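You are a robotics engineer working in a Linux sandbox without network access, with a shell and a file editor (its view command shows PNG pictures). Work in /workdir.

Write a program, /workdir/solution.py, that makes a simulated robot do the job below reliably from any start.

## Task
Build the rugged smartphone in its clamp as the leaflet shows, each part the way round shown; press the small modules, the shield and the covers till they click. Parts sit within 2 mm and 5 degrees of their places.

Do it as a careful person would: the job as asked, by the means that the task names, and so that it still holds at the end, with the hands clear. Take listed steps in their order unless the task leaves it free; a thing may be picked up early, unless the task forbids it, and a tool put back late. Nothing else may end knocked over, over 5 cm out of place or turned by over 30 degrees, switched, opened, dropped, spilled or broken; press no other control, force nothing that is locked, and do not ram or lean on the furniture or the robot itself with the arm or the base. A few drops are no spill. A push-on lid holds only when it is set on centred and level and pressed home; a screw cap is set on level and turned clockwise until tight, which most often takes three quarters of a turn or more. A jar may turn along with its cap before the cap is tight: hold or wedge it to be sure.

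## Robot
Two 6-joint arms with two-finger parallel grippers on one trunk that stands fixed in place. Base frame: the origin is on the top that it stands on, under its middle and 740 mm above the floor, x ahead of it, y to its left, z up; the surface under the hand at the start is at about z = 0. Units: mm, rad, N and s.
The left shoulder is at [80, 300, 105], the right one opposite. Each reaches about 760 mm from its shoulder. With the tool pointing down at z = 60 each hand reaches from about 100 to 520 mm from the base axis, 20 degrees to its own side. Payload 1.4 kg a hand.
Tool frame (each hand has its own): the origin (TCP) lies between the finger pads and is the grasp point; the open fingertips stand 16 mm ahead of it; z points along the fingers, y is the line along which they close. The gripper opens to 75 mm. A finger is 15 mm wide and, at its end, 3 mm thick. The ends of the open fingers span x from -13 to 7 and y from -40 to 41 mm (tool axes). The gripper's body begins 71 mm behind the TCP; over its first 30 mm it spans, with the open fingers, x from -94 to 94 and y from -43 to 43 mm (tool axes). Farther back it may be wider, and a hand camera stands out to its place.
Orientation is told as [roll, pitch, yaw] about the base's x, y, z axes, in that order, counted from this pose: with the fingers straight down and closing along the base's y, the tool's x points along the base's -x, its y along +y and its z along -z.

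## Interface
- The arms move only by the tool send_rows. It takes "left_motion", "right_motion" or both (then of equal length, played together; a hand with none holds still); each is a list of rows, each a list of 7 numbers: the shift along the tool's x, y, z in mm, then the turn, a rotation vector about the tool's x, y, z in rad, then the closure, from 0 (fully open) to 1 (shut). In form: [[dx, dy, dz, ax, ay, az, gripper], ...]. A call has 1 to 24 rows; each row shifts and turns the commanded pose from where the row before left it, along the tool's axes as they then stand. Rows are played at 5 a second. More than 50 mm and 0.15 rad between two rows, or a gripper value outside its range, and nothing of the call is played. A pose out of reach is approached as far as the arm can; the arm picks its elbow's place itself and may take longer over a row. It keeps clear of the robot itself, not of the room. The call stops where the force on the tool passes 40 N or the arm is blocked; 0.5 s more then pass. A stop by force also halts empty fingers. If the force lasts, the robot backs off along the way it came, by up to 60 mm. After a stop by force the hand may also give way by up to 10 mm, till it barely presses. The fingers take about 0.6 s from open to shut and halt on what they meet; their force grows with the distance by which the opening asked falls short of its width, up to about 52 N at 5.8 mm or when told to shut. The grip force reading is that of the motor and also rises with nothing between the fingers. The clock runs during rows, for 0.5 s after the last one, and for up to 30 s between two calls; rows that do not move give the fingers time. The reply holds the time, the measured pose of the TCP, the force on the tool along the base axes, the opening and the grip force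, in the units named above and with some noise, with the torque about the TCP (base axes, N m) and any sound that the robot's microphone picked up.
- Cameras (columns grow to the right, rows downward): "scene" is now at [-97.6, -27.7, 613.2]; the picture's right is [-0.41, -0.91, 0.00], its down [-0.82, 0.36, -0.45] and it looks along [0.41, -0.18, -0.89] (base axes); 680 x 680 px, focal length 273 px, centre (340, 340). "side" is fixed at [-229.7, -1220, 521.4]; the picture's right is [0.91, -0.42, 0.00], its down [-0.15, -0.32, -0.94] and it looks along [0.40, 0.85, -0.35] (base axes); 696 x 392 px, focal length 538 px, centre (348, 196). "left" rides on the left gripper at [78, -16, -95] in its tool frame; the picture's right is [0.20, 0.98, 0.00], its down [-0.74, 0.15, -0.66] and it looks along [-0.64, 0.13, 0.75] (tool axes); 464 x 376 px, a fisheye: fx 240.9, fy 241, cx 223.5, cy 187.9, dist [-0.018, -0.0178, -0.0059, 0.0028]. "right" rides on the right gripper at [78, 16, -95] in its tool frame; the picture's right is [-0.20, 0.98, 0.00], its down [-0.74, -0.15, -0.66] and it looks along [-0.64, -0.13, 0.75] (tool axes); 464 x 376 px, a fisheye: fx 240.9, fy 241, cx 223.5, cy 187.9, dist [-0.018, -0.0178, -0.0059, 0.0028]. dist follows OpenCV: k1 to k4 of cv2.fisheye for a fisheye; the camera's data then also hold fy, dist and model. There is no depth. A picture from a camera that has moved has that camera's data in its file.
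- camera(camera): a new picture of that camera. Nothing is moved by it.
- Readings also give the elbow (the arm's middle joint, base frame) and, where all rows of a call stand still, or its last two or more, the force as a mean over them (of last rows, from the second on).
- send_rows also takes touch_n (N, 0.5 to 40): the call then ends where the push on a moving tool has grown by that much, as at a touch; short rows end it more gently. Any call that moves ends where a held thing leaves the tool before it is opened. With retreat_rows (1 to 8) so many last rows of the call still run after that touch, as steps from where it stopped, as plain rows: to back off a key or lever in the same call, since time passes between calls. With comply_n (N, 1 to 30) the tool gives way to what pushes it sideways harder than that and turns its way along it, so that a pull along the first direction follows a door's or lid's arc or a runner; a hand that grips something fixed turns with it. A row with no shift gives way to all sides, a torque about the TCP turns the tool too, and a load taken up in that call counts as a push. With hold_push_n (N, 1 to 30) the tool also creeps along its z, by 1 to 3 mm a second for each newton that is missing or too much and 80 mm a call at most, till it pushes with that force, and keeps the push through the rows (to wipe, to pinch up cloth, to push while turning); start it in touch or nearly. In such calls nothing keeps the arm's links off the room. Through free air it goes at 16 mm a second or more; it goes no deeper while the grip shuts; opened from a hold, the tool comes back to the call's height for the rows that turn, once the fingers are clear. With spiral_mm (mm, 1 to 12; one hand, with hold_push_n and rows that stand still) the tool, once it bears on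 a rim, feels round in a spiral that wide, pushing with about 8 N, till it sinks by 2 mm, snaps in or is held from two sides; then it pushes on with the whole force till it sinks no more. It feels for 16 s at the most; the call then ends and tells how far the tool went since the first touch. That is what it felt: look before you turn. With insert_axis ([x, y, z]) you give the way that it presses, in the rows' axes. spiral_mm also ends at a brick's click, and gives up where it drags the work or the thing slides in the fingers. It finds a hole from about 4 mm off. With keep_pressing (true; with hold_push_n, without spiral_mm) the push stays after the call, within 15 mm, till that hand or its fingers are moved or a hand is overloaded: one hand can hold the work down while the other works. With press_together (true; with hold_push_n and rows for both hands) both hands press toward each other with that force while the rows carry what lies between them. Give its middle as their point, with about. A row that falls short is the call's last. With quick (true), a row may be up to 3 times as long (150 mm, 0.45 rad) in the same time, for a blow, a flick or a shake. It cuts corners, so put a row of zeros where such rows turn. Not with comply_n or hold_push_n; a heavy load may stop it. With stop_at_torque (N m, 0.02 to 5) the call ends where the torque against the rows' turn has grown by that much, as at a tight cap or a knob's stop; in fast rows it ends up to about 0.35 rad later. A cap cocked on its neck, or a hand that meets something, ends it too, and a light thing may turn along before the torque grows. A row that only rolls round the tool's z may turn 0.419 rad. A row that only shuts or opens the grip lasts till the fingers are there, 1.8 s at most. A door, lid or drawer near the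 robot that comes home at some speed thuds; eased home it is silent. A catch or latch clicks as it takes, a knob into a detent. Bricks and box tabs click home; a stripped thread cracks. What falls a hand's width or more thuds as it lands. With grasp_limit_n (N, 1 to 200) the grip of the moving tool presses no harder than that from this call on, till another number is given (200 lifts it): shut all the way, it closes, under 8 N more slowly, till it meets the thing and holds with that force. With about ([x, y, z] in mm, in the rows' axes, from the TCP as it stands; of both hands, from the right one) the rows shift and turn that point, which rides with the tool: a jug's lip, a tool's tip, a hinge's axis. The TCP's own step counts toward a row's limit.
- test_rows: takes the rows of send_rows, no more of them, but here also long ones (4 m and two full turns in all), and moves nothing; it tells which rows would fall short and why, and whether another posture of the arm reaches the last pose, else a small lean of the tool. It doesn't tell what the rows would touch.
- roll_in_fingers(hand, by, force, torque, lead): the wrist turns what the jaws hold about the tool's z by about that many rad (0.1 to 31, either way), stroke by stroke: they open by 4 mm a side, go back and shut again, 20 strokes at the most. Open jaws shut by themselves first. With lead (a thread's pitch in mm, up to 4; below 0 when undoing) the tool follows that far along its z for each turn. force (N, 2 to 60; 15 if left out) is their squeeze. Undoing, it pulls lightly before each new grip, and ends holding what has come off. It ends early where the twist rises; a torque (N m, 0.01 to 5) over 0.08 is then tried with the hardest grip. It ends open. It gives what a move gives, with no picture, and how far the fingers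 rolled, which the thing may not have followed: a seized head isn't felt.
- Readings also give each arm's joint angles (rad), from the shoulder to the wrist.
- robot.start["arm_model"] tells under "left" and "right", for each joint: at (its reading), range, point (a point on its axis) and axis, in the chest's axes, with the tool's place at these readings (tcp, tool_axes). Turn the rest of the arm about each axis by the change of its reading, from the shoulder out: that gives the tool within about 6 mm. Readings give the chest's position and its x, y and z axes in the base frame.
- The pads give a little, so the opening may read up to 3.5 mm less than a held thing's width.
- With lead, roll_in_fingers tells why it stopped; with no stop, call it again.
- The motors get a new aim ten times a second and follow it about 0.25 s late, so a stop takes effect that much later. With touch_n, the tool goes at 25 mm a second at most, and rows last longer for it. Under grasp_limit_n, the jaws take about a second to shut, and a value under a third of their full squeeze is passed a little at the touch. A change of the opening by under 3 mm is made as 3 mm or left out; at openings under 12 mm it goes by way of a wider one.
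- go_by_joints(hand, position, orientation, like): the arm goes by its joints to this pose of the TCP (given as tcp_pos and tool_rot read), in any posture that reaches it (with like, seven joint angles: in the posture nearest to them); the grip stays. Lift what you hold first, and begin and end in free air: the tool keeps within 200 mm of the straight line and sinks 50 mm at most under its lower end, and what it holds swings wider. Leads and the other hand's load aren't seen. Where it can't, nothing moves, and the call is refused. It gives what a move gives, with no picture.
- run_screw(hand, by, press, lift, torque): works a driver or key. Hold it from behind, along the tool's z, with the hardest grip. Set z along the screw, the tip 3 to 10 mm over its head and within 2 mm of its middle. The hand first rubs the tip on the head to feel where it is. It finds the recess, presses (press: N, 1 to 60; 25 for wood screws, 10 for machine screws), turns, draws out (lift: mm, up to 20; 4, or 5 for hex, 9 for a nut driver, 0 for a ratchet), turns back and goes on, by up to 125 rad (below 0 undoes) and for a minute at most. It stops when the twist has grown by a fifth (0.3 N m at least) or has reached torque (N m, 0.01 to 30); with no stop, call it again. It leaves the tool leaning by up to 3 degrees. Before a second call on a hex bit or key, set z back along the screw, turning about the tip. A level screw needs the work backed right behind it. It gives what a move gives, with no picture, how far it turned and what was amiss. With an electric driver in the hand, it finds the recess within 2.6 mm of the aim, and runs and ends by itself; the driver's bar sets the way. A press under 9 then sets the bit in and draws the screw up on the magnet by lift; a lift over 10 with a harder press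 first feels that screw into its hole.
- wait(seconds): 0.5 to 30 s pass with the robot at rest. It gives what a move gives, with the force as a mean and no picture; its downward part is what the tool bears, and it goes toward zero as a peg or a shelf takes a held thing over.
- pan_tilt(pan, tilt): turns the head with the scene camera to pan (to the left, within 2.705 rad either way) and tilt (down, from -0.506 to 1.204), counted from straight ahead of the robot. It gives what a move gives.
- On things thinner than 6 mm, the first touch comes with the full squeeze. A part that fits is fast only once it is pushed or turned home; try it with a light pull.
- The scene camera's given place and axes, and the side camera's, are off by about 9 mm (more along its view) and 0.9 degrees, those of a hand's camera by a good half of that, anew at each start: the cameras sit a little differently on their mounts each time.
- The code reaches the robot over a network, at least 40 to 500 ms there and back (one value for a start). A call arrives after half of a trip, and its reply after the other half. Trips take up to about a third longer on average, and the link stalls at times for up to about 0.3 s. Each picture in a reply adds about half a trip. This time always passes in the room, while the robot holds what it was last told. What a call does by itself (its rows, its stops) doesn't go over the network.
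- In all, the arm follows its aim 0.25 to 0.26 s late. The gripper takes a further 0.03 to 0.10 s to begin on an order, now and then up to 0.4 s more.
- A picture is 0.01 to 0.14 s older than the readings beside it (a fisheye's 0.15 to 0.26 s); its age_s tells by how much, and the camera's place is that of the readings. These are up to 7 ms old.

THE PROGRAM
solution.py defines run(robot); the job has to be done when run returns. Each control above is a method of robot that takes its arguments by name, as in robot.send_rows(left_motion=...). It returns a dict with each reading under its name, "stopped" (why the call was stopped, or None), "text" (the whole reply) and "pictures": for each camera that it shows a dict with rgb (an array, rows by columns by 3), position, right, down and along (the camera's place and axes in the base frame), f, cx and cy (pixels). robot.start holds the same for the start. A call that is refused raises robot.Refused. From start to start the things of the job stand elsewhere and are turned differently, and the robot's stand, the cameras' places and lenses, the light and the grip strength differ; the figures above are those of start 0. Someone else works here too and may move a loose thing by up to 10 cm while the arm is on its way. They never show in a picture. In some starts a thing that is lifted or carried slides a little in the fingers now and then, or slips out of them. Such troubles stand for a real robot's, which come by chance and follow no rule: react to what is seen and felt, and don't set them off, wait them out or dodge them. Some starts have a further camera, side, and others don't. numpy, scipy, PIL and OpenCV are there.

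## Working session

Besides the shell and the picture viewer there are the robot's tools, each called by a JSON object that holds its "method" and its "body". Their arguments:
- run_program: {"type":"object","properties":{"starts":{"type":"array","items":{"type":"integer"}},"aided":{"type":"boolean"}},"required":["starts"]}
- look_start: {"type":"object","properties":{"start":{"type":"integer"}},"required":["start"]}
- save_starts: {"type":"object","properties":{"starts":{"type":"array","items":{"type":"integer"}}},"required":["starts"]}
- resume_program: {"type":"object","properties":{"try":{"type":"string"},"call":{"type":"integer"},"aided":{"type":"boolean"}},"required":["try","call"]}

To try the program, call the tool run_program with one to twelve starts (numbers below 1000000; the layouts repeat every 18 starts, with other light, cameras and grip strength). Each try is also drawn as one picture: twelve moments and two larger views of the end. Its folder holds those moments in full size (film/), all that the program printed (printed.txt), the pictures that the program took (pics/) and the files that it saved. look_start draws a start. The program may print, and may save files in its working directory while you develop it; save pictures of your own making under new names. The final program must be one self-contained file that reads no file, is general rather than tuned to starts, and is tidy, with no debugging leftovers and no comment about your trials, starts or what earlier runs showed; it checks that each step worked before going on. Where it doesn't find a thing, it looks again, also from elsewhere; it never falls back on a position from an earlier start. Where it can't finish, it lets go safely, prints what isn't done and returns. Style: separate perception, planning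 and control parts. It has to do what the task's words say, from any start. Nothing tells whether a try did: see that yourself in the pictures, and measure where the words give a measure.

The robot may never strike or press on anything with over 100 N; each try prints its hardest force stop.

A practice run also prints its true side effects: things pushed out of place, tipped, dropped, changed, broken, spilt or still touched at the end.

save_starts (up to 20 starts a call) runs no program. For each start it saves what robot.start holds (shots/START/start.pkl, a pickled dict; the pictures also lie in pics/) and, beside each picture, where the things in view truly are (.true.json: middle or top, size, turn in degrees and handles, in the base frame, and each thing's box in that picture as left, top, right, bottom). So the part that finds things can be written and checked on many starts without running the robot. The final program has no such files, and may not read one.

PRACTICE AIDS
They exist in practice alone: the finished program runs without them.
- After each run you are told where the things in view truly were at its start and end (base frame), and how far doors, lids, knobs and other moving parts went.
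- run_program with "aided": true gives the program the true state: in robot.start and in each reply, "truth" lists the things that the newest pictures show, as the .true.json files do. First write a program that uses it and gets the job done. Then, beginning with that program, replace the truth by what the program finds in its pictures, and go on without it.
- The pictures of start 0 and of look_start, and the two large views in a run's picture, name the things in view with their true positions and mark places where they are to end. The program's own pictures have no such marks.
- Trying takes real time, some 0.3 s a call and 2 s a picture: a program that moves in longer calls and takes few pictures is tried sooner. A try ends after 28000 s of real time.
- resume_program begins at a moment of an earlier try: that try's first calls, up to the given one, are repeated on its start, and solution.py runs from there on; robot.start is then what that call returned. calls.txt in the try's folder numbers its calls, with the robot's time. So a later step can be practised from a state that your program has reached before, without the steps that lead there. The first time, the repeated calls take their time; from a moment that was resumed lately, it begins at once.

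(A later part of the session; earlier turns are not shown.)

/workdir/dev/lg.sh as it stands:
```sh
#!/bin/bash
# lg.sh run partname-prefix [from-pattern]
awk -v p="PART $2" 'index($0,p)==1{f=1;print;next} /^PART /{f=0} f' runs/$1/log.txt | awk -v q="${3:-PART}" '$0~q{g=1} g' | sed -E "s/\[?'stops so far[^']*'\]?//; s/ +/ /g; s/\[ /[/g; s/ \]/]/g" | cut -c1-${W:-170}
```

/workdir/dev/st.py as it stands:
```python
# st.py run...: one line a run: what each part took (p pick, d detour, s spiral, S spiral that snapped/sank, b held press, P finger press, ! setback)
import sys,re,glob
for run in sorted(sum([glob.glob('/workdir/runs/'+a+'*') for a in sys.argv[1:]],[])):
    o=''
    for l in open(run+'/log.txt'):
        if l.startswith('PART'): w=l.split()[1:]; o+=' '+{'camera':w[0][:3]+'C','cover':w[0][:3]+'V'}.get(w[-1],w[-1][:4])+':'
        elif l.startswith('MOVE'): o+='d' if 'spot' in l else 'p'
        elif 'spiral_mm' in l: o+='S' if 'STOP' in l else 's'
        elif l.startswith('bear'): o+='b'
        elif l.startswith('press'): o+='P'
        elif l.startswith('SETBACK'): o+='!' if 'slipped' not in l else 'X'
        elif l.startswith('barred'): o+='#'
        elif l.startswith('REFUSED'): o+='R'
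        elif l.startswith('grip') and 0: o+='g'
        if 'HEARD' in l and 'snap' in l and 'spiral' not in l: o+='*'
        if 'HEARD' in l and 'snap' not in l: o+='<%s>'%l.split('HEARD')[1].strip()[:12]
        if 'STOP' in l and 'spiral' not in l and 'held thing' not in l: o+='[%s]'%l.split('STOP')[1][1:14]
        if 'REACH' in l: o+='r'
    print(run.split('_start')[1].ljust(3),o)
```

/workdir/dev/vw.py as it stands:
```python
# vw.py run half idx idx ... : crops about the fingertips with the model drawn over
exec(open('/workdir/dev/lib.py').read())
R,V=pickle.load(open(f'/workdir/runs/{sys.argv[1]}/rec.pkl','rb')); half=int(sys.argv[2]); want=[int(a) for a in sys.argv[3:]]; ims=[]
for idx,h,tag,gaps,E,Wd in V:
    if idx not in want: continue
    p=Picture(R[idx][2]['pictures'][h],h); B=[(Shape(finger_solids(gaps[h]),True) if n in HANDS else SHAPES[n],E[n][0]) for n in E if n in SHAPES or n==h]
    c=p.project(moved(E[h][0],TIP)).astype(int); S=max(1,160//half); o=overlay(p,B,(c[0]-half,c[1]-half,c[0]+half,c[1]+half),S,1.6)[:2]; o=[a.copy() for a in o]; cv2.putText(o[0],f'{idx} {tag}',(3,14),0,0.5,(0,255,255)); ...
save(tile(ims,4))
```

{"method": "run_program", "body": {"starts": [36,43,44,46,48,49,50,51,52,53,41,29], "aided": true}}

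```text
start 36: the program ran to its end; ended at 1104 s after 644 calls; force stops 0; side effects: none; picture: runs/020_start36/film.png
truly, at the start (base frame, mm): green main board middle [193.0, 18.0, 4.0], turned 5.0 degrees; silver battery middle [109.0, 69.0, 5.0], turned 41.0 degrees; large black camera middle [351.0, -106.0, 4.0], turned -136.0 degrees; gold camera middle [322.0, 42.0, 4.0], turned 40.0 degrees; small teal camera middle [164.0, -233.0, 4.0], turned -169.0 degrees; white earpiece middle [374.0, -7.0, 4.0], turned -77.0 degrees; loudspeaker middle [355.0, -204.0, 4.0], turned -64.0 degrees; blue charging module middle [355.0, -276.0, 4.0], turned -103.0 degrees; yellow card reader middle [244.0, -436.0, 3.0], turned -24.0 degrees; silver buzzer middle [186.0, -473.0, 3.0], turned 51.0 degrees; black camera cover middle [378.0, -391.0, 7.0], turned 180.0 degrees; grey speaker cover middle [278.0, -334.0, 7.0], turned -164.0 degrees; orange battery door middle [174.0, -348.0, 7.0], turned 157.0 degrees; copper shield middle [172.0, 164.0, 3.0], turned 75.0 degrees; leaflet middle [511.0, -123.0, 133.0], turned -91.0 degrees
truly, at the end (base frame, mm): green main board middle [275.0, -57.0, 22.0], turned -90.0 degrees; silver battery middle [275.0, -103.0, 23.0], turned -90.0 degrees; large black camera middle [298.0, -32.0, 23.0], turned -180.0 degrees; gold camera middle [278.0, -32.0, 23.0], turned 0.0 degrees; small teal camera middle [262.0, -32.0, 23.0], turned 90.0 degrees; white earpiece middle [247.0, -32.0, 22.0], turned 90.0 degrees; loudspeaker middle [295.0, -156.0, 22.0], turned -90.0 degrees; blue charging module middle [268.0, -170.0, 22.0], turned 90.0 degrees; yellow card reader middle [270.0, -146.0, 21.0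], turned -90.0 degrees; silver buzzer middle [249.0, -147.0, 21.0], turned 90.0 degrees; red headphone jack middle [248.0, -169.0, 22.0], turned 90.0 degrees; black camera cover middle [275.0, -46.0, 28.0], turned -91.0 degrees; grey speaker cover middle [275.0, -157.0, 28.0], turned -89.0 degrees; orange battery door middle [275.0, -103.0, 28.0], turned 90.0 degrees; copper shield middle [268.0, -57.0, 24.0], turned 89.0 degrees; leaflet middle [511.0, -123.0, 133.0], turned -91.0 degrees
The phone is built.
calls 645 pics 181 cpu 187

start 43: the program ran to its end; ended at 1669 s after 1054 calls; force stops 1, the hardest at 40 N; side effects: none; picture: runs/020_start43/film.png
truly, at the start (base frame, mm): green main board middle [223.0, -198.0, 4.0], turned -106.0 degrees; silver battery middle [97.0, -51.0, 5.0], turned -173.0 degrees; large black camera middle [275.0, 36.0, 4.0], turned -110.0 degrees; gold camera middle [353.0, 112.0, 4.0], turned 3.0 degrees; small teal camera middle [426.0, -57.0, 4.0], turned -7.0 degrees; white earpiece middle [178.0, 58.0, 4.0], turned -92.0 degrees; loudspeaker middle [239.0, -510.0, 4.0], turned 81.0 degrees; blue charging module middle [399.0, -258.0, 4.0], turned 22.0 degrees; yellow card reader middle [300.0, -535.0, 3.0], turned -68.0 degrees; silver buzzer middle [350.0, 1.0, 3.0], turned 96.0 degrees; red headphone jack middle [159.0, -327.0, 4.0], turned -45.0 degrees; black camera cover middle [412.0, -486.0, 7.0], turned -109.0 degrees; grey speaker cover middle [91.0, -465.0, 7.0], turned 27.0 degrees; orange battery door middle [390.0, -670.0, 7.0], turned 140.0 degrees; copper shield middle [189.0, -39.0, 3.0], turned -64.0 degrees; leaflet middle [574.0, -200.0, 133.0], turned -90.0 degrees
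truly, at the end (base frame, mm): green main board middle [323.0, -157.0, 21.0], turned -90.0 degrees; silver battery middle [97.0, -51.0, 5.0], turned -173.0 degrees; large black camera middle [348.0, -132.0, 23.0], turned -180.0 degrees; gold camera middle [328.0, -132.0, 23.0], turned 0.0 degrees; small teal camera middle [312.0, -132.0, 23.0], turned -90.0 degrees; white earpiece middle [297.0, -132.0, 22.0], turned 90.0 degrees; loudspeaker middle [239.0, -510.0, 4.0], turned 81.0 degrees; blue charging module middle [399.0, -258.0, 4.0], turned 22.0 degrees; yellow card reader middle [300.0, -535.0, 3.0], turned -68.0 degrees; silver buzzer middle [350.0, 1.0, 3.0], turned 96.0 degrees; red headphone jack middle [159.0, -327.0, 4.0], turned -45.0 degrees; black camera cover middle [412.0, -486.0, 7.0], turned -109.0 degrees; grey speaker cover middle [91.0, -465.0, 7.0], turned 27.0 degrees; orange battery door middle [390.0, -670.0, 7.0], turned 140.0 degrees; copper shield middle [316.0, -157.0, 23.0], turned -90.0 degrees; leaflet middle [574.0, -200.0, 133.0], turned -90.0 degrees
Stopped: no way was found to handle the red headphone jack. Not done: red headphone jack, blue charging module, loudspeaker, silver buzzer, yellow card reader, silver battery, black camera cover, grey speaker cover, orange battery door
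calls 1055 pics 263 cpu 314

start 44: the program ran to its end; ended at 1056 s after 694 calls; force stops 0; side effects: none; picture: runs/020_start44/film.png
truly, at the start (base frame, mm): green main board middle [135.0, -24.0, 4.0], turned -39.0 degrees; silver battery middle [237.0, 269.0, 5.0], turned 5.0 degrees; large black camera middle [295.0, 190.0, 4.0], turned 169.0 degrees; gold camera middle [429.0, -60.0, 4.0], turned -26.0 degrees; small teal camera middle [168.0, 344.0, 4.0], turned -126.0 degrees; white earpiece middle [114.0, 127.0, 4.0], turned -83.0 degrees; loudspeaker middle [407.0, -425.0, 4.0], turned 147.0 degrees; blue charging module middle [297.0, -320.0, 4.0], turned -149.0 degrees; yellow card reader middle [211.0, -46.0, 3.0], turned -19.0 degrees; silver buzzer middle [385.0, -200.0, 3.0], turned 86.0 degrees; red headphone jack middle [413.0, 65.0, 4.0], turned -22.0 degrees; black camera cover middle [388.0, -283.0, 7.0], turned 146.0 degrees; grey speaker cover middle [272.0, -224.0, 7.0], turned 173.0 degrees; orange battery door middle [223.0, -372.0, 7.0], turned -145.0 degrees; copper shield middle [62.0, 56.0, 3.0], turned 104.0 degrees; leaflet middle [570.0, -47.0, 133.0], turned -89.0 degrees
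truly, at the end (base frame, mm): green main board middle [325.0, -7.0, 22.0], turned -90.0 degrees; silver battery middle [325.0, -53.0, 23.0], turned -90.0 degrees; large black camera middle [348.0, 18.0, 23.0], turned 0.0 degrees; gold camera middle [328.0, 18.0, 23.0], turned -90.0 degrees; small teal camera middle [312.0, 18.0, 23.0], turned -90.0 degrees; white earpiece middle [297.0, 18.0, 22.0], turned -90.0 degrees; loudspeaker middle [345.0, -106.0, 22.0], turned 90.0 degrees; blue charging module middle [318.0, -120.0, 22.0], turned -90.0 degrees; yellow card reader middle [320.0, -96.0, 21.0], turned -89.0 degrees; silver buzzer middle [299.0, -97.0, 22.0], turned -89.0 degrees; red headphone jack middle [298.0, -119.0, 22.0], turned -90.0 degrees; black camera cover middle [325.0, 4.0, 28.0], turned -90.0 degrees; grey speaker cover middle [325.0, -107.0, 28.0], turned -90.0 degrees; orange battery door middle [325.0, -53.0, 28.0], turned -90.0 degrees; copper shield middle [318.0, -7.0, 24.0], turned -90.0 degrees
The phone is built.
calls 695 pics 167 cpu 206

start 46: the program ran to its end; ended at 1126 s after 767 calls; force stops 0; side effects: none; picture: runs/020_start46/film.png
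truly, at the start (base frame, mm): green main board middle [293.0, 115.0, 4.0], turned -107.0 degrees; silver battery middle [175.0, 174.0, 5.0], turned 115.0 degrees; large black camera middle [238.0, 317.0, 4.0], turned 26.0 degrees; gold camera middle [464.0, 219.0, 4.0], turned 160.0 degrees; small teal camera middle [487.0, 450.0, 4.0], turned 7.0 degrees; white earpiece middle [285.0, 418.0, 4.0], turned -170.0 degrees; loudspeaker middle [377.0, -216.0, 4.0], turned 71.0 degrees; blue charging module middle [471.0, 284.0, 4.0], turned 96.0 degrees; yellow card reader middle [420.0, -26.0, 3.0], turned 95.0 degrees; silver buzzer middle [298.0, 11.0, 3.0], turned -154.0 degrees; red headphone jack middle [371.0, 295.0, 4.0], turned 105.0 degrees; black camera cover middle [479.0, -228.0, 7.0], turned 163.0 degrees; grey speaker cover middle [443.0, -117.0, 7.0], turned -129.0 degrees; orange battery door middle [242.0, -183.0, 7.0], turned -156.0 degrees; copper shield middle [303.0, 491.0, 3.0], turned 118.0 degrees; leaflet middle [612.0, 137.0, 133.0], turned -90.0 degrees
truly, at the end (base frame, mm): green main board middle [375.0, 193.0, 22.0], turned -90.0 degrees; silver battery middle [375.0, 147.0, 23.0], turned -90.0 degrees; large black camera middle [398.0, 218.0, 23.0], turned 0.0 degrees; gold camera middle [378.0, 218.0, 23.0], turned -90.0 degrees; small teal camera middle [362.0, 218.0, 23.0], turned -1.0 degrees; white earpiece middle [347.0, 218.0, 22.0], turned 90.0 degrees; loudspeaker middle [395.0, 94.0, 22.0], turned 90.0 degrees; blue charging module middle [368.0, 80.0, 22.0], turned -91.0 degrees; yellow card reader middle [370.0, 104.0, 21.0], turned 180.0 degrees; silver buzzer middle [349.0, 103.0, 21.0], turned 90.0 degrees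; red headphone jack middle [348.0, 81.0, 22.0], turned 90.0 degrees; black camera cover middle [375.0, 204.0, 28.0], turned -90.0 degrees; grey speaker cover middle [375.0, 93.0, 28.0], turned -90.0 degrees; orange battery door middle [375.0, 147.0, 28.0], turned -90.0 degrees; copper shield middle [368.0, 193.0, 24.0], turned 89.0 degrees
The phone is built.
calls 768 pics 207 cpu 210

start 48: the program ran to its end; ended at 1473 s after 938 calls; force stops 0; side effects: none; picture: runs/020_start48/film.png
truly, at the start (base frame, mm): green main board middle [514.0, 233.0, 4.0], turned -159.0 degrees; silver battery middle [125.0, 184.0, 5.0], turned 142.0 degrees; large black camera middle [395.0, 168.0, 4.0], turned -108.0 degrees; gold camera middle [137.0, 34.0, 4.0], turned -140.0 degrees; small teal camera middle [398.0, -202.0, 4.0], turned -179.0 degrees; white earpiece middle [419.0, 312.0, 4.0], turned 138.0 degrees; loudspeaker middle [391.0, -467.0, 4.0], turned 144.0 degrees; blue charging module middle [388.0, 123.0, 4.0], turned -41.0 degrees; yellow card reader middle [259.0, -77.0, 3.0], turned 167.0 degrees; silver buzzer middle [470.0, 22.0, 3.0], turned -164.0 degrees; red headphone jack middle [149.0, -31.0, 4.0], turned 15.0 degrees; black camera cover middle [342.0, -236.0, 7.0], turned -11.0 degrees; grey speaker cover middle [328.0, -361.0, 7.0], turned 123.0 degrees; orange battery door middle [516.0, -353.0, 7.0], turned 118.0 degrees; copper shield middle [255.0, 80.0, 3.0], turned 72.0 degrees; leaflet middle [624.0, -50.0, 133.0], turned -90.0 degrees
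truly, at the end (base frame, mm): green main board middle [375.0, -7.0, 22.0], turned -90.0 degrees; silver battery middle [375.0, -53.0, 23.0], turned -90.0 degrees; large black camera middle [398.0, 18.0, 23.0], turned 90.0 degrees; gold camera middle [378.0, 18.0, 23.0], turned -90.0 degrees; small teal camera middle [362.0, 18.0, 23.0], turned 90.0 degrees; white earpiece middle [347.0, 18.0, 22.0], turned 90.0 degrees; loudspeaker middle [395.0, -106.0, 22.0], turned 90.0 degrees; blue charging module middle [368.0, -120.0, 22.0], turned -91.0 degrees; yellow card reader middle [370.0, -96.0, 21.0], turned 90.0 degrees; silver buzzer middle [349.0, -97.0, 21.0], turned -90.0 degrees; red headphone jack middle [348.0, -119.0, 22.0], turned 89.0 degrees; black camera cover middle [375.0, 4.0, 28.0], turned -89.0 degrees; grey speaker cover middle [375.0, -107.0, 28.0], turned -89.0 degrees; orange battery door middle [375.0, -53.0, 28.0], turned -89.0 degrees; copper shield middle [368.0, -7.0, 24.0], turned 89.0 degrees
Setback: no good grip on the silver buzzer.
The phone is built.
calls 939 pics 224 cpu 258

start 49: the program ran to its end; ended at 1493 s after 808 calls; force stops 0; side effects: none; picture: runs/020_start49/film.png
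truly, at the start (base frame, mm): green main board middle [233.0, -7.0, 4.0], turned 169.0 degrees; silver battery middle [395.0, 163.0, 5.0], turned 17.0 degrees; large black camera middle [58.0, 63.0, 4.0], turned 116.0 degrees; gold camera middle [239.0, -90.0, 4.0], turned -76.0 degrees; small teal camera middle [152.0, -76.0, 4.0], turned -82.0 degrees; white earpiece middle [424.0, 77.0, 4.0], turned 46.0 degrees; loudspeaker middle [193.0, -365.0, 4.0], turned -139.0 degrees; blue charging module middle [209.0, -139.0, 4.0], turned 25.0 degrees; yellow card reader middle [236.0, -271.0, 3.0], turned -159.0 degrees; silver buzzer middle [432.0, -28.0, 3.0], turned -5.0 degrees; red headphone jack middle [78.0, -166.0, 4.0], turned 164.0 degrees; black camera cover middle [366.0, -213.0, 7.0], turned -42.0 degrees; grey speaker cover middle [323.0, -403.0, 7.0], turned 106.0 degrees; orange battery door middle [454.0, -367.0, 7.0], turned -122.0 degrees; copper shield middle [404.0, 271.0, 3.0], turned -7.0 degrees; leaflet middle [564.0, 28.0, 133.0], turned -91.0 degrees
truly, at the end (base frame, mm): green main board middle [325.0, 43.0, 22.0], turned -90.0 degrees; silver battery middle [325.0, -3.0, 23.0], turned -90.0 degrees; large black camera middle [348.0, 68.0, 23.0], turned 180.0 degrees; gold camera middle [328.0, 68.0, 23.0], turned 89.0 degrees; small teal camera middle [312.0, 68.0, 23.0], turned -90.0 degrees; loudspeaker middle [345.0, -56.0, 22.0], turned -90.0 degrees; blue charging module middle [318.0, -70.0, 22.0], turned 90.0 degrees; yellow card reader middle [320.0, -46.0, 21.0], turned 91.0 degrees; silver buzzer middle [299.0, -47.0, 21.0], turned -90.0 degrees; black camera cover middle [325.0, 54.0, 28.0], turned -91.0 degrees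; grey speaker cover middle [325.0, -57.0, 28.0], turned -90.0 degrees; orange battery door middle [325.0, -3.0, 28.0], turned -90.0 degrees; copper shield middle [318.0, 43.0, 24.0], turned -91.0 degrees
The phone is built.
calls 809 pics 208 cpu 253

start 50: the program ran to its end; ended at 1451 s after 836 calls; force stops 0; side effects: none; picture: runs/020_start50/film.png
truly, at the start (base frame, mm): green main board middle [397.0, 30.0, 4.0], turned 8.0 degrees; silver battery middle [233.0, 367.0, 5.0], turned 161.0 degrees; large black camera middle [185.0, 271.0, 4.0], turned 96.0 degrees; gold camera middle [82.0, 2.0, 4.0], turned 108.0 degrees; small teal camera middle [189.0, 174.0, 4.0], turned 103.0 degrees; white earpiece middle [259.0, 104.0, 4.0], turned 125.0 degrees; loudspeaker middle [108.0, 111.0, 4.0], turned 36.0 degrees; blue charging module middle [367.0, 200.0, 4.0], turned 135.0 degrees; yellow card reader middle [275.0, -100.0, 3.0], turned 98.0 degrees; silver buzzer middle [118.0, 53.0, 3.0], turned -8.0 degrees; red headphone jack middle [417.0, 86.0, 4.0], turned 160.0 degrees; black camera cover middle [486.0, -256.0, 7.0], turned -42.0 degrees; grey speaker cover middle [116.0, -161.0, 7.0], turned 107.0 degrees; orange battery door middle [342.0, -279.0, 7.0], turned -10.0 degrees; copper shield middle [241.0, 223.0, 3.0], turned -120.0 degrees; leaflet middle [574.0, 50.0, 133.0], turned -90.0 degrees
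truly, at the end (base frame, mm): green main board middle [325.0, 93.0, 22.0], turned -90.0 degrees; silver battery middle [233.0, 367.0, 5.0], turned 161.0 degrees; large black camera middle [348.0, 118.0, 23.0], turned -90.0 degrees; gold camera middle [328.0, 118.0, 23.0], turned 180.0 degrees; small teal camera middle [312.0, 118.0, 23.0], turned 90.0 degrees; white earpiece middle [297.0, 118.0, 22.0], turned 90.0 degrees; loudspeaker middle [345.0, -6.0, 22.0], turned 89.0 degrees; blue charging module middle [318.0, -20.0, 22.0], turned 90.0 degrees; yellow card reader middle [275.0, -100.0, 3.0], turned 98.0 degrees; silver buzzer middle [118.0, 53.0, 3.0], turned -8.0 degrees; red headphone jack middle [298.0, -19.0, 22.0], turned 89.0 degrees; black camera cover middle [486.0, -256.0, 7.0], turned -42.0 degrees; grey speaker cover middle [116.0, -161.0, 7.0], turned 107.0 degrees; orange battery door middle [342.0, -279.0, 7.0], turned -10.0 degrees; copper shield middle [318.0, 93.0, 24.0], turned 90.0 degrees
Setback: the copper shield slipped out of the fingers.
Setback: the silver buzzer is not where it was.
Setback: the silver buzzer is not where it was.
Setback: the silver buzzer is not where it was.
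Setback: the silver buzzer is not where it was.
Setback: the silver buzzer is not where it was.
Setback: the silver buzzer is not where it was.
Setback: the silver buzzer is not where it was.
Setback: the silver buzzer is not where it was.
Setback: the silver buzzer is not where it was.
Setback: the silver buzzer is not where it was.
Setback: the silver buzzer is not where it was.
Setback: the silver buzzer is not where it was.
Setback: the silver buzzer is not where it was.
Setback: the silver buzzer is not where it was.
Setback: the silver buzzer is not where it was.
Setback: the silver buzzer is not where it was.
Setback: the silver buzzer is not where it was.
Setback: the silver buzzer is not where it was.
Setback: the silver buzzer is not where it was.
Setback: the silver buzzer is not where it was.
Stopped: the silver buzzer would not go into its place. Not done: silver buzzer, yellow card reader, silver battery, black camera cover, grey speaker cover, orange battery door
calls 837 pics 210 cpu 237

start 51: the program ran to its end; ended at 1665 s after 913 calls; force stops 0; side effects: none; picture: runs/020_start51/film.png
truly, at the start (base frame, mm): green main board middle [233.0, 362.0, 4.0], turned -147.0 degrees; silver battery middle [423.0, 425.0, 5.0], turned 102.0 degrees; large black camera middle [241.0, -39.0, 4.0], turned 166.0 degrees; gold camera middle [400.0, 308.0, 4.0], turned -69.0 degrees; small teal camera middle [147.0, 180.0, 4.0], turned 64.0 degrees; white earpiece middle [331.0, 190.0, 4.0], turned 120.0 degrees; loudspeaker middle [234.0, -183.0, 4.0], turned -132.0 degrees; blue charging module middle [408.0, 209.0, 4.0], turned -103.0 degrees; yellow card reader middle [292.0, 178.0, 3.0], turned 55.0 degrees; silver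 buzzer middle [433.0, -118.0, 3.0], turned 137.0 degrees; red headphone jack middle [168.0, 137.0, 4.0], turned 147.0 degrees; black camera cover middle [338.0, -177.0, 7.0], turned 158.0 degrees; grey speaker cover middle [216.0, 75.0, 7.0], turned 74.0 degrees; orange battery door middle [474.0, -248.0, 7.0], turned 119.0 degrees; copper shield middle [193.0, 183.0, 3.0], turned -107.0 degrees; leaflet middle [611.0, 90.0, 133.0], turned -92.0 degrees
truly, at the end (base frame, mm): green main board middle [375.0, 93.0, 22.0], turned -90.0 degrees; silver battery middle [375.0, 47.0, 23.0], turned -90.0 degrees; large black camera middle [398.0, 118.0, 23.0], turned 179.0 degrees; gold camera middle [378.0, 118.0, 23.0], turned -180.0 degrees; small teal camera middle [362.0, 118.0, 23.0], turned 0.0 degrees; white earpiece middle [347.0, 118.0, 22.0], turned 89.0 degrees; loudspeaker middle [395.0, -6.0, 22.0], turned 90.0 degrees; blue charging module middle [368.0, -20.0, 22.0], turned 90.0 degrees; yellow card reader middle [370.0, 4.0, 21.0], turned 0.0 degrees; silver buzzer middle [349.0, 3.0, 21.0], turned -89.0 degrees; red headphone jack middle [348.0, -19.0, 22.0], turned -91.0 degrees; black camera cover middle [375.0, 104.0, 28.0], turned -89.0 degrees; grey speaker cover middle [375.0, -7.0, 28.0], turned -90.0 degrees; orange battery door middle [375.0, 47.0, 28.0], turned -90.0 degrees; copper shield middle [368.0, 93.0, 24.0], turned -90.0 degrees
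The phone is built.
calls 914 pics 224 cpu 211

start 52: the program ran to its end; ended at 1149 s after 685 calls; force stops 0; side effects: none; picture: runs/020_start52/film.png
truly, at the start (base frame, mm): green main board middle [212.0, 320.0, 4.0], turned -9.0 degrees; silver battery middle [288.0, -19.0, 5.0], turned -94.0 degrees; large black camera middle [303.0, 148.0, 4.0], turned 142.0 degrees; gold camera middle [280.0, 88.0, 4.0], turned -90.0 degrees; small teal camera middle [212.0, -51.0, 4.0], turned 10.0 degrees; white earpiece middle [456.0, -195.0, 4.0], turned -122.0 degrees; loudspeaker middle [462.0, 26.0, 4.0], turned 19.0 degrees; blue charging module middle [579.0, -309.0, 4.0], turned 35.0 degrees; yellow card reader middle [461.0, -123.0, 3.0], turned 111.0 degrees; silver buzzer middle [232.0, -383.0, 3.0], turned 69.0 degrees; red headphone jack middle [133.0, 201.0, 4.0], turned 21.0 degrees; black camera cover middle [214.0, -283.0, 7.0], turned -9.0 degrees; grey speaker cover middle [337.0, -236.0, 7.0], turned -146.0 degrees; orange battery door middle [372.0, -450.0, 7.0], turned 148.0 degrees; copper shield middle [478.0, 265.0, 3.0], turned 63.0 degrees; leaflet middle [624.0, -50.0, 133.0], turned -90.0 degrees
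truly, at the end (base frame, mm): green main board middle [375.0, -7.0, 22.0], turned -90.0 degrees; silver battery middle [375.0, -53.0, 23.0], turned -90.0 degrees; large black camera middle [398.0, 18.0, 23.0], turned 0.0 degrees; gold camera middle [378.0, 18.0, 23.0], turned 0.0 degrees; small teal camera middle [362.0, 18.0, 23.0], turned 0.0 degrees; white earpiece middle [347.0, 18.0, 22.0], turned -90.0 degrees; loudspeaker middle [395.0, -106.0, 22.0], turned -90.0 degrees; blue charging module middle [368.0, -120.0, 22.0], turned 88.0 degrees; yellow card reader middle [370.0, -96.0, 21.0], turned -180.0 degrees; silver buzzer middle [349.0, -97.0, 21.0], turned 90.0 degrees; black camera cover middle [214.0, -283.0, 7.0], turned -9.0 degrees; grey speaker cover middle [337.0, -236.0, 7.0], turned -146.0 degrees; orange battery door middle [372.0, -450.0, 7.0], turned 148.0 degrees; copper shield middle [368.0, -7.0, 24.0], turned 90.0 degrees
Setback: the silver battery is not where it was.
Setback: the silver battery slipped out of the fingers.
Stopped: the silver battery was not found. Not done: silver battery, black camera cover, grey speaker cover, orange battery door
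calls 686 pics 183 cpu 197

start 53: the program ran to its end; ended at 1440 s after 907 calls; force stops 0; side effects: none; picture: runs/020_start53/film.png
truly, at the start (base frame, mm): green main board middle [294.0, 186.0, 4.0], turned -144.0 degrees; silver battery middle [197.0, 377.0, 5.0], turned 135.0 degrees; large black camera middle [424.0, 209.0, 4.0], turned 70.0 degrees; gold camera middle [384.0, 270.0, 4.0], turned 137.0 degrees; small teal camera middle [464.0, -54.0, 4.0], turned 178.0 degrees; white earpiece middle [468.0, 77.0, 4.0], turned 102.0 degrees; loudspeaker middle [377.0, -149.0, 4.0], turned 5.0 degrees; blue charging module middle [207.0, 194.0, 4.0], turned -18.0 degrees; yellow card reader middle [382.0, -103.0, 3.0], turned -45.0 degrees; silver buzzer middle [461.0, -246.0, 3.0], turned -5.0 degrees; red headphone jack middle [294.0, -33.0, 4.0], turned -58.0 degrees; black camera cover middle [253.0, -321.0, 7.0], turned -63.0 degrees; grey speaker cover middle [254.0, -118.0, 7.0], turned -109.0 degrees; orange battery door middle [387.0, -316.0, 7.0], turned 26.0 degrees; copper shield middle [412.0, 371.0, 3.0], turned -81.0 degrees; leaflet middle [592.0, 59.0, 133.0], turned -88.0 degrees
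truly, at the end (base frame, mm): green main board middle [375.0, 93.0, 22.0], turned -90.0 degrees; silver battery middle [375.0, 47.0, 23.0], turned -90.0 degrees; large black camera middle [398.0, 118.0, 23.0], turned -90.0 degrees; gold camera middle [378.0, 118.0, 23.0], turned 90.0 degrees; loudspeaker middle [395.0, -6.0, 22.0], turned -90.0 degrees; blue charging module middle [368.0, -20.0, 22.0], turned -90.0 degrees; yellow card reader middle [370.0, 4.0, 21.0], turned -90.0 degrees; black camera cover middle [375.0, 104.0, 28.0], turned -90.0 degrees; grey speaker cover middle [375.0, -7.0, 28.0], turned -89.0 degrees; orange battery door middle [375.0, 47.0, 28.0], turned 90.0 degrees; copper shield middle [368.0, 93.0, 24.0], turned -91.0 degrees
The phone is built.
calls 908 pics 226 cpu 211

start 41: the program ran to its end; ended at 1300 s after 839 calls; force stops 0; side effects: none; picture: runs/020_start41/film.png
truly, at the start (base frame, mm): green main board middle [282.0, 366.0, 4.0], turned 103.0 degrees; silver battery middle [337.0, 502.0, 5.0], turned -130.0 degrees; large black camera middle [127.0, 163.0, 4.0], turned 102.0 degrees; gold camera middle [167.0, 192.0, 4.0], turned 34.0 degrees; small teal camera middle [429.0, 232.0, 4.0], turned 173.0 degrees; loudspeaker middle [206.0, -215.0, 4.0], turned 161.0 degrees; blue charging module middle [153.0, -214.0, 4.0], turned 69.0 degrees; yellow card reader middle [198.0, -162.0, 3.0], turned 98.0 degrees; silver buzzer middle [251.0, 136.0, 3.0], turned -176.0 degrees; red headphone jack middle [375.0, 261.0, 4.0], turned -44.0 degrees; black camera cover middle [313.0, -147.0, 7.0], turned -74.0 degrees; grey speaker cover middle [64.0, 108.0, 7.0], turned 0.0 degrees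; orange battery door middle [223.0, -48.0, 7.0], turned 165.0 degrees; copper shield middle [388.0, 67.0, 3.0], turned 10.0 degrees; leaflet middle [562.0, 24.0, 133.0], turned -91.0 degrees
truly, at the end (base frame, mm): green main board middle [325.0, 143.0, 22.0], turned -90.0 degrees; silver battery middle [325.0, 97.0, 23.0], turned -90.0 degrees; large black camera middle [348.0, 168.0, 23.0], turned 0.0 degrees; gold camera middle [328.0, 168.0, 23.0], turned 0.0 degrees; loudspeaker middle [345.0, 44.0, 22.0], turned 91.0 degrees; blue charging module middle [318.0, 30.0, 22.0], turned 90.0 degrees; yellow card reader middle [320.0, 54.0, 21.0], turned 1.0 degrees; silver buzzer middle [299.0, 53.0, 21.0], turned 90.0 degrees; black camera cover middle [325.0, 154.0, 28.0], turned -90.0 degrees; grey speaker cover middle [325.0, 43.0, 28.0], turned -91.0 degrees; orange battery door middle [325.0, 97.0, 28.0], turned 90.0 degrees; copper shield middle [318.0, 143.0, 24.0], turned -90.0 degrees
Setback: the green main board slipped out of the fingers.
Setback: the green main board slipped out of the fingers.
The phone is built.
calls 840 pics 217 cpu 218

start 29: the program ran to its end; ended at 1172 s after 758 calls; force stops 0; side effects: none; picture: runs/020_start29/film.png
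truly, at the start (base frame, mm): green main board middle [345.0, 225.0, 4.0], turned -167.0 degrees; silver battery middle [160.0, 230.0, 5.0], turned -76.0 degrees; large black camera middle [214.0, 103.0, 4.0], turned 54.0 degrees; gold camera middle [249.0, 139.0, 4.0], turned -163.0 degrees; small teal camera middle [443.0, 39.0, 4.0], turned 55.0 degrees; white earpiece middle [318.0, 126.0, 4.0], turned -122.0 degrees; loudspeaker middle [312.0, -103.0, 4.0], turned 71.0 degrees; blue charging module middle [279.0, 69.0, 4.0], turned -140.0 degrees; yellow card reader middle [462.0, 136.0, 3.0], turned -151.0 degrees; silver buzzer middle [404.0, 184.0, 3.0], turned 30.0 degrees; red headphone jack middle [128.0, -157.0, 4.0], turned -17.0 degrees; black camera cover middle [107.0, 14.0, 7.0], turned -139.0 degrees; grey speaker cover middle [475.0, -224.0, 7.0], turned 126.0 degrees; orange battery door middle [289.0, -394.0, 7.0], turned -1.0 degrees; copper shield middle [283.0, 15.0, 3.0], turned -94.0 degrees; leaflet middle [622.0, 66.0, 133.0], turned -90.0 degrees
truly, at the end (base frame, mm): green main board middle [375.0, 93.0, 22.0], turned -90.0 degrees; silver battery middle [160.0, 230.0, 5.0], turned -76.0 degrees; large black camera middle [398.0, 118.0, 23.0], turned 0.0 degrees; gold camera middle [378.0, 118.0, 23.0], turned -90.0 degrees; small teal camera middle [362.0, 118.0, 23.0], turned 0.0 degrees; white earpiece middle [347.0, 118.0, 22.0], turned 90.0 degrees; loudspeaker middle [312.0, -103.0, 4.0], turned 71.0 degrees; blue charging module middle [279.0, 69.0, 4.0], turned -140.0 degrees; yellow card reader middle [462.0, 136.0, 3.0], turned -151.0 degrees; silver buzzer middle [404.0, 184.0, 3.0], turned 30.0 degrees; red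 headphone jack middle [122.0, -213.0, 4.0], turned -14.0 degrees; black camera cover middle [107.0, 14.0, 7.0], turned -139.0 degrees; grey speaker cover middle [475.0, -224.0, 7.0], turned 126.0 degrees; orange battery door middle [289.0, -394.0, 7.0], turned -1.0 degrees; copper shield middle [368.0, 93.0, 24.0], turned -91.0 degrees
Setback: no good grip on the small teal camera.
Setback: no good grip on the white earpiece.
Setback: no good grip on the white earpiece.
Setback: no good grip on the white earpiece.
Setback: no good grip on the white earpiece.
Setback: the red headphone jack is not where it was.
Stopped: no way was found to handle the red headphone jack. Not done: red headphone jack, blue charging module, loudspeaker, silver buzzer, yellow card reader, silver battery, black camera cover, grey speaker cover, orange battery door
calls 759 pics 179 cpu 232
```

```bash
cd /workdir && python dev/st.py 020; dev/lg.sh 020_start43 red | head -30; echo; dev/lg.sh 020_start29 red | grep -v "    fit" | head -40
```

```text
29   larC:pssspssspsS smaC:p!pS earp:p!p!p!p!dpS golC:psb*<pop>SsbpsS boar:psss shie:psb* jack:p!d
36   larC:pS smaC:pS earp:pS golC:pssspS boar:ps shie:pS jack:pS modu:pS loud:psb* buzz:pS read:pS batt:p#pps blaV:psb* greV:pssb* door:pSb*
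41   larC:pS smaC:pS earp:pS golC:pS boar:pXpXps shie:psb* jack:pS modu:#dpS loud:pS buzz:pS read:pS batt:ps blaV:dpS greV:psbsbpsb* door:pssspssb*
43   larC:pppS smaC:psS earp:psbsb* golC:dpSsbspsS boar:psss shie:psbsbpsbsspsbsspssspsssbpssspsb[the force on ]sbpsbsbPb* jack:#
44   larC:ppS smaC:pS earp:pS golC:pS boar:ps shie:psb* jack:psb* modu:pS loud:psb* buzz:pS read:pS batt:ps blaV:pS greV:psb* door:pssb*
46   larC:pS smaC:pS earp:psb* golC:pS boar:ps shie:psb* jack:pS modu:psb* loud:dpS buzz:pS read:dpS batt:#psps blaV:dpS greV:dpS door:dpsSb*
48   larC:pppsS smaC:pS earp:pS golC:pS boar:psssps shie:psb* jack:psb* modu:dpsbsspS loud:psb* buzz:p!pS read:pS batt:ps blaV:psb* greV:psb* door:psS
49   larC:psS smaC:pS earp:pS golC:pS boar:ps shie:psb* jack:##################dpS modu:psb* loud:psb* buzz:pS read:pS batt:ps blaV:dpsb* greV:pS door:pssspsb*
50   larC:pS smaC:pS earp:pS golC:psssbpS boar:ps shie:pXpsb* jack:pS modu:pS loud:psssbpsb* buzz:p!p!p!p!p!p!p!p!p!p!p!p!p!p!p!p!p!p!p!p!
51   larC:psb* smaC:pS earp:pS golC:psS boar:ps shie:psb* jack:psb* modu:pS loud:psb* buzz:pS read:pS batt:ps blaV:dpsb* greV:psb* door:dpssspssbspSb*
52   larC:psS smaC:pS earp:psb* golC:pS boar:pss shie:pS jack:dpsb* modu:pS loud:dpsb* buzz:psb* read:psb* batt:p!pX
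53   larC:pS smaC:dpS earp:pS golC:pS boar:ps shie:psb* jack:psb* modu:psb* loud:pS buzz:pS read:pS batt:pss blaV:dpS greV:psb* door:dpsbss<go_by_joints>*pssbspsb*
PART red headphone jack
detour 1.71 2.94
 r t1665.4 n1 [0. 0. 0.] tip [311.01 -164.79 49.57] F (1.00 0.50 -0.60) gap 27.00 
barred (right x 1) 0.45
 r t1668.7 n13 [-35.7 -290.76 -61.96] tip [265.53 -441.04 117.86] F (-1.20 0.40 -0.10) gap 27.00 

PART red headphone jack
direct 0.02
 l t1149.0 n15 [47.11 351.56 -79.3] tip [265.72 441.35 117.89] F (0.70 0.70 -0.30) gap 24.90 
 r t1150.0 n1 [0. 0. 0.] tip [265.44 -441.9 119.02] F (-0.70 0.10 0.30) gap 20.00 
MOVE red headphone jack (right y 0) 0.00 place
 r t1154.9 n21 [349.33 155.7 65.93] tip [118.71 -162.67 39.56] F (0.00 0.40 0.70) gap 20.00 
look right red headphone jack #749
 fit right sup 0.68 n 304 sur 6.6 
inspect red headphone jack ((0.00 0.01 1.00 1.00)) (10.06 0.12)
 fit loudspeaker sup 0.81 n 188 sur 9.1 
SETBACK the red headphone jack is not where it was
 r t1156.7 n1 [-0.88 -2.48 -7.32] tip [114.78 -167.55 43.39] F (-0.80 1.00 -0.60) gap 20.00 
 r t1157.7 n1 [0. 0. 0.] tip [115.38 -167.11 43.63] F (-0.40 -0.40 -1.40) gap 0.00 
 r t1160.5 n11 [27.18 53.78 -62.11] tip [109.59 -117.93 111.24] F (0.70 0.50 0.10) gap 0.00 
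look right None #753
 fit blue charging module sup 0.82 n 66 sur 9.9 
 fit black camera cover sup 0.81 n 532 sur 7.1 
found red headphone jack 0.50 [109.46 -218.38] False TRUE [122.0, -213.0] yaw -14.0 tilt 0 z [0.0, 7.0]
detour 2.23 None
 r t1163.0 n1 [0. 0. 0.] tip [110.39 -119.74 109.82] F (0.90 0.20 -0.20) gap 20.00 
MOVE red headphone jack (right y 0) 0.45 spot
 r t1165.9 n11 [-49.95 -127.65 65.77] tip [110.2 -221.48 43.78] F (-0.70 0.60 1.20) gap 20.00 
look right red headphone jack #757
 fit right sup 0.66 n 304 sur 11.1 
inspect red headphone jack ((0.51 0.80 0.94 1.00)) (7.79 0.03)
 fit loudspeaker sup 0.29 n 196 sur 19.5 REJECTED
 fit orange battery door sup 0.19 n 322 sur 2.4 REJECTED
found loudspeaker 0.38 [296.97 -117.28] True TRUE [312.0, -103.0] yaw 71.0 tilt 0 z [0.0, 8.0]
 r t1171.6 n19 [-286.95 -93.19 -187.] tip [267.74 -441.57 119.84] F (-1.00 1.00 -0.90) gap 20.00 
```

```bash
cd /workdir && dev/lg.sh 020_start50 "silver buzzer" | head -50; echo; dev/lg.sh 020_start52 "silver battery" | grep -v "    fit [^s]" | head -70
```

```text
PART silver buzzer
direct 0.14
 r t951.9 n17 [-29.24 -436.77 -97.37] tip [266.5 -441.08 119.56] F (0.00 1.00 -0.40) gap 40.90 
 l t952.9 n1 [0. 0. 0.] tip [267.36 441.67 119.03] F (0.10 -0.30 0.50) gap 31.90 
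MOVE silver buzzer (left x 3) 0.00 place
 l t958.4 n24 [-141.93 -454.2 70.44] tip [110.74 47.24 39.95] F (-0.50 -0.70 1.20) gap 31.90 
 l t959.2 n1 [0. 0. 0.] tip [110.75 47.15 39.55] F (0.90 0.50 0.50) gap 31.90 
look left silver buzzer #604
 fit phone sup 0.58 n 658 sur 4.5 
 fit left sup 0.56 n 302 sur 10.5 
inspect silver buzzer ((0.31 0.56 1.00 1.00)) (0.52 0.01)
 fit silver buzzer sup 0.57 n 138 sur 1.5 REJECTED
 fit yellow card reader sup 0.77 n 83 sur 0.9 
 l t960.7 n2 [-0.52 -0.25 27.37] tip [110.66 45.94 11.21] F (-0.40 -2.30 1.00) gap 31.90 
look left silver buzzer #606
 fit phone sup 0.54 n 486 sur 1.8 
 fit left sup 0.54 n 302 sur 8.7 
 fit silver buzzer sup 0.31 n 167 sur 2.2 REJECTED
 fit nudged sup 0.31 n 168 sur 0.1 
inspect silver buzzer ((0.14 0.32 1.00 1.00)) (0.69 0.01)
 fit yellow card reader sup 0.75 n 85 sur 0.6 
SETBACK the silver buzzer is not where it was
 l t964.6 n2 [-0.16 1.12 -33.27] tip [110.43 46.38 41.27] F (-0.40 -0.10 -1.60) gap 31.90 
 l t966.2 n1 [0. 0. 0.] tip [110.5 46.74 42.59] F (-0.40 1.60 -1.00) gap 0.00 
 l t971.7 n24 [149.88 247.04 -34.15] tip [293.18 240.17 83.13] F (1.80 -0.30 0.20) gap 0.00 
 l t974.9 n13 [195.7 -173.84 -31.24] tip [133.05 29.42 109.88] F (-0.50 1.60 0.10) gap 0.00 
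look left None #611
 fit yellow card reader sup 0.77 n 94 sur 2.5 
found silver buzzer 0.48 [110.85 46.68] False TRUE [118.0, 53.0] yaw -8.0 tilt 0 z [0.0, 7.0]
direct 0.14
 l t976.4 n1 [0. 0. 0.] tip [132.48 30.02 109.59] F (0.10 -0.70 0.30) gap 31.90 
MOVE silver buzzer (left x 3) 0.00 place
 l t981.9 n24 [-244.25 61.39 42.7] tip [247.46 150.86 68.51] F (2.80 -2.80 0.10) gap 31.90 
 l t984.9 n12 [-81.85 -152.72 27.27] tip [111.8 46.64 38.71] F (-0.90 0.00 0.80) gap 31.90 
look left silver buzzer #616
 fit phone sup 0.58 n 623 sur 2.9 
 fit left sup 0.57 n 302 sur 10.7 
inspect silver buzzer ((0.32 0.58 1.00 1.00)) (0.84 0.00)
 fit silver buzzer sup 0.58 n 139 sur 1.6 REJECTED
 fit yellow card reader sup 0.77 n 83 sur 0.9 
 l t986.4 n2 [0.21 -1.11 27.44] tip [111.17 47.28 11.68] F (-1.00 1.40 1.30) gap 31.90 
look left silver buzzer #618
 fit phone sup 0.56 n 519 sur 1.5 
 fit left sup 0.55 n 302 sur 7.7 
 fit silver buzzer sup 0.30 n 158 sur 8.6 REJECTED
 fit nudged sup 0.33 n 158 sur 0.3 
inspect silver buzzer ((0.12 0.33 1.00 1.00)) (1.20 0.01)
 fit yellow card reader sup 0.77 n 85 sur 0.5 
SETBACK the silver buzzer is not where it was
 l t990.0 n2 [0.77 1.5 -33.28] tip [111.27 48.14 40.9] F (-0.30 0.80 -1.90) gap 31.90 

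PART silver battery
direct 0.08
 r t870.8 n1 [-0.38 0.17 -4.49] tip [375.87 -90.27 43.7] F (-6.60 -2.80 -2.30) gap 22.80 
 r t871.8 n1 [0. 0. 0.] tip [375.87 -90.25 43.72] F (0.40 -0.10 0.00) gap 66.10 
MOVE silver battery (right x 1) 0.00 place
 r t874.0 n8 [82.38 75.68 3.39] tip [291.35 -15.75 42.1] F (-0.10 0.20 0.70) gap 66.10 
look right silver battery #573
 fit phone sup 0.67 n 582 sur 7.1 
 fit right sup 0.55 n 299 sur 3.0 
inspect silver battery ((0.31 0.50 0.87 1.00) (0.25 0.53 0.85 1.00)) (1.73 0.01)
 fit grey speaker cover sup 0.74 n 367 sur 2.2 
 fit gold camera sup 0.74 n 70 sur 1.1 
 fit small teal camera sup 0.72 n 54 sur 0.3 
 fit copper shield sup 0.78 n 116 sur 3.5 
SETBACK the silver battery is not where it was
 r t878.1 n1 [0. 0. 0.] tip [289.24 -15.97 39.91] F (2.40 2.70 0.10) gap 0.00 
 r t883.5 n24 [-5.58 -3.92 -70.5] tip [298.16 -17.06 108.65] F (-1.20 -0.60 0.20) gap 0.00 
 r t884.3 n1 [0. 0. 0.] tip [297.96 -16.85 108.67] F (-0.30 1.00 -0.40) gap 0.00 
look right None #577
 fit phone sup 0.79 n 557 sur 3.6 
 fit gold camera sup 0.81 n 130 sur 1.0 
 fit large black camera sup 0.76 n 167 sur 1.0 
 fit small teal camera sup 0.76 n 104 sur 0.4 
 fit white earpiece sup 0.82 n 86 sur 0.7 
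 fit copper shield sup 0.84 n 145 sur 1.0 
found silver battery 0.56 [287.67 -15.7] False TRUE [288.0, -19.0] yaw -94.0 tilt 0 z [0.0, 9.0]
direct 0.08
 r t887.0 n1 [0. 0. 0.] tip [296.38 -16.06 109.27] F (0.30 1.70 0.40) gap 66.10 
MOVE silver battery (right x 1) 0.00 place
 r t892.4 n24 [3.24 4.55 70.69] tip [288.08 -15.01 41.35] F (-4.00 -3.30 -1.10) gap 66.10 
look right silver battery #580
 fit phone sup 0.68 n 563 sur 1.4 
 fit right sup 0.55 n 299 sur 3.7 
inspect silver battery ((0.31 0.50 0.87 1.00) (0.24 0.52 0.85 1.00)) (0.65 0.01)
 fit silver battery sup 0.50 n 463 sur 2.3 REJECTED
 fit grey speaker cover sup 0.76 n 365 sur 0.2 
 fit gold camera sup 0.75 n 74 sur 0.2 
 fit small teal camera sup 0.74 n 60 sur 0.1 
 fit white earpiece sup 0.83 n 51 sur 0.4 
 fit copper shield sup 0.78 n 114 sur 1.0 
 r t894.1 n2 [-0.69 0.89 26.63] tip [287.72 -15.26 15.79] F (0.70 1.00 1.70) gap 66.10 
look right silver battery #582
 fit phone sup 0.62 n 474 sur 6.8 
 fit right sup 0.55 n 299 sur 5.1 
 fit silver battery sup 0.48 n 521 sur 4.1 
 fit grey speaker cover sup 0.78 n 371 sur 1.9 
 fit copper shield sup 0.76 n 119 sur 1.3 
 r t895.3 n1 [-0.82 0.04 3.15] tip [287.05 -16.53 11.7] F (-0.60 -0.70 1.30) gap 66.10 
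 r t896.1 n1 [-0.98 0.47 -0.9] tip [289.23 -15.53 10.58] F (0.70 0.30 -0.20) gap 66.10 
 r t896.9 n1 [0.5 -0.34 -1.42] tip [289.12 -15.64 10.8] F (0.60 0.50 -0.50) gap 66.10 
 r t897.7 n1 [0.41 -0.25 -1.2] tip [288.63 -16.12 11.02] F (0.50 0.90 -0.50) gap 66.10 
 r t898.5 n1 [0.26 0.08 6.52] tip [288.02 -16.4 5.74] F (1.90 1.80 0.80) gap 66.10 
look right silver battery #588
 fit phone sup 0.61 n 448 sur 10.2 
 fit right sup 0.51 n 299 sur 7.9 
 fit silver battery sup 0.48 n 552 sur 3.9 
 fit grey speaker cover sup 0.77 n 370 sur 2.5 
 fit copper shield sup 0.74 n 120 sur 4.8 
 r t900.0 n1 [-0.09 0.24 12.87] tip [288.71 -16.02 -0.33] F (-0.60 1.20 3.30) gap 66.10 
touch -0.23
 r t900.8 n1 [0.09 -0.24 -12.87] tip [287.21 -17.33 4.74] F (-0.10 -0.10 -2.70) gap 66.10 
 r t901.6 n1 [-1.06 1.42 0.22] tip [289.35 -15.16 5.35] F (-3.00 -2.60 -0.60) gap 66.10 
 r t902.4 n1 [0.69 -0.59 0.67] tip [288.61 -15.85 4.7] F (1.60 0.90 1.40) gap 66.10 
 r t904.2 n1 [0. 0. 0.] tip [288.6 -15.94 5.49] F (-4.70 -3.80 0.30) gap 53.50 
look right silver battery #594
 fit phone sup 0.61 n 468 sur 3.5 
 fit right sup 0.47 n 301 sur 5.1 
 fit silver battery sup 0.41 n 517 sur 1.8 
 fit wider sup 0.41 n 517 sur 0.6 
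 fit wider sup 0.41 n 517 sur 0.4 
```

```bash
cd /workdir && dev/lg.sh 020_start52 "silver battery" "594" | grep -v "    fit [^s]" | head -60; python dev/vw.py 020_start50 80 604 606 616 618
```

```text
look right silver battery #594
 fit phone sup 0.61 n 468 sur 3.5 
 fit right sup 0.47 n 301 sur 5.1 
 fit silver battery sup 0.41 n 517 sur 1.8 
 fit wider sup 0.41 n 517 sur 0.6 
 fit wider sup 0.41 n 517 sur 0.4 
 fit wider sup 0.41 n 517 sur 0.0 
 taken [0. 0. 0. 0. 0. 0.] [0. 0. 0. 0. 0. 0.]
 fit grey speaker cover sup 0.77 n 369 sur 1.5 
 fit copper shield sup 0.74 n 120 sur 3.5 
grip silver battery [-0.11 0.29 1.05] -0.50
 r t906.1 n1 [0.67 -1.06 -19.74] tip [287.44 -16.99 20.8] F (0.40 -0.10 -1.40) gap 53.50 
look right silver battery #596
 fit phone sup 0.66 n 458 sur 3.0 
 fit right sup 0.49 n 297 sur 5.2 
 fit silver battery sup 0.69 n 519 sur 0.7 
 fit wider sup 0.69 n 519 sur 0.6 
 fit wider sup 0.69 n 519 sur 0.5 
 fit wider sup 0.69 n 519 sur 0.0 
 taken [0. 0. 0. 0. 0. 0.] [0. 0. 0. 0. 0. 0.]
 fit grey speaker cover sup 0.77 n 373 sur 0.5 
 fit copper shield sup 0.77 n 118 sur 4.0 
 r t909.0 n8 [-86.62 -32.65 -18.67] tip [375.88 -47.14 44.41] F (0.50 -0.10 0.30) gap 53.50 
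look right silver battery #598
 fit phone sup 0.68 n 797 sur 9.7 
 fit right sup 0.54 n 298 sur 5.9 
 fit silver battery sup 0.72 n 515 sur 2.2 
 fit wider sup 0.72 n 514 sur 1.5 
 fit wider sup 0.72 n 515 sur 1.3 
 fit wider sup 0.72 n 515 sur 0.1 
 fit grey speaker cover sup 0.76 n 504 sur 0.8 
 fit loudspeaker sup 0.80 n 221 sur 2.0 
 fit gold camera sup 0.78 n 182 sur 1.6 
 fit large black camera sup 0.77 n 184 sur 0.2 
 fit small teal camera sup 0.78 n 153 sur 0.0 
 fit white earpiece sup 0.82 n 124 sur 0.2 
 fit yellow card reader sup 0.79 n 132 sur 0.5 
 fit silver buzzer sup 0.79 n 154 sur 0.6 
 fit red headphone jack sup 0.77 n 145 sur 0.3 
 fit blue charging module sup 0.61 n 167 sur 3.4 
 fit copper shield sup 0.75 n 213 sur 0.6 
room 5.52 78.85
 r t912.5 n1 [0.12 -0.37 9.64] tip [376.59 -47.57 33.93] F (5.60 3.10 0.90) gap 23.40 STOP the held thing left the tool; the commanded pose is now the 
 r t914.1 n1 [-0.07 -0.41 -14.72] tip [377.97 -47.36 48.59] F (-3.30 -0.40 -0.50) gap 0.00 
SETBACK the silver battery slipped out of the fingers
 r t917.5 n14 [54.8 58.13 -62.23] tip [298.91 -17.55 107.93] F (-0.90 0.80 -0.20) gap 0.00 
look right None #603
 fit phone sup 0.46 n 883 sur 2.7 
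 r t922.0 n17 [4.35 -1.6 2.] tip [297.9 -16.16 108.62] F (1.60 1.00 0.60) gap 0.00 
look right None #605
 fit phone sup 0.63 n 807 sur 2.5 
 fit small teal camera sup 0.78 n 114 sur 1.1 
 fit white earpiece sup 0.82 n 87 sur 0.2 
 r t924.7 n9 [-127.83 -100.98 3.55] tip [311.54 -179.75 109.15] F (1.40 1.50 0.60) gap 0.00 
look right None #607
 fit phone sup 0.57 n 655 sur 5.8 
 fit black camera cover sup 0.82 n 511 sur 2.5 
 fit grey speaker cover sup 0.73 n 415 sur 4.7 
 fit silver buzzer sup 0.80 n 114 sur 4.5 
 fit red headphone jack sup 0.80 n 103 sur 1.7 
```

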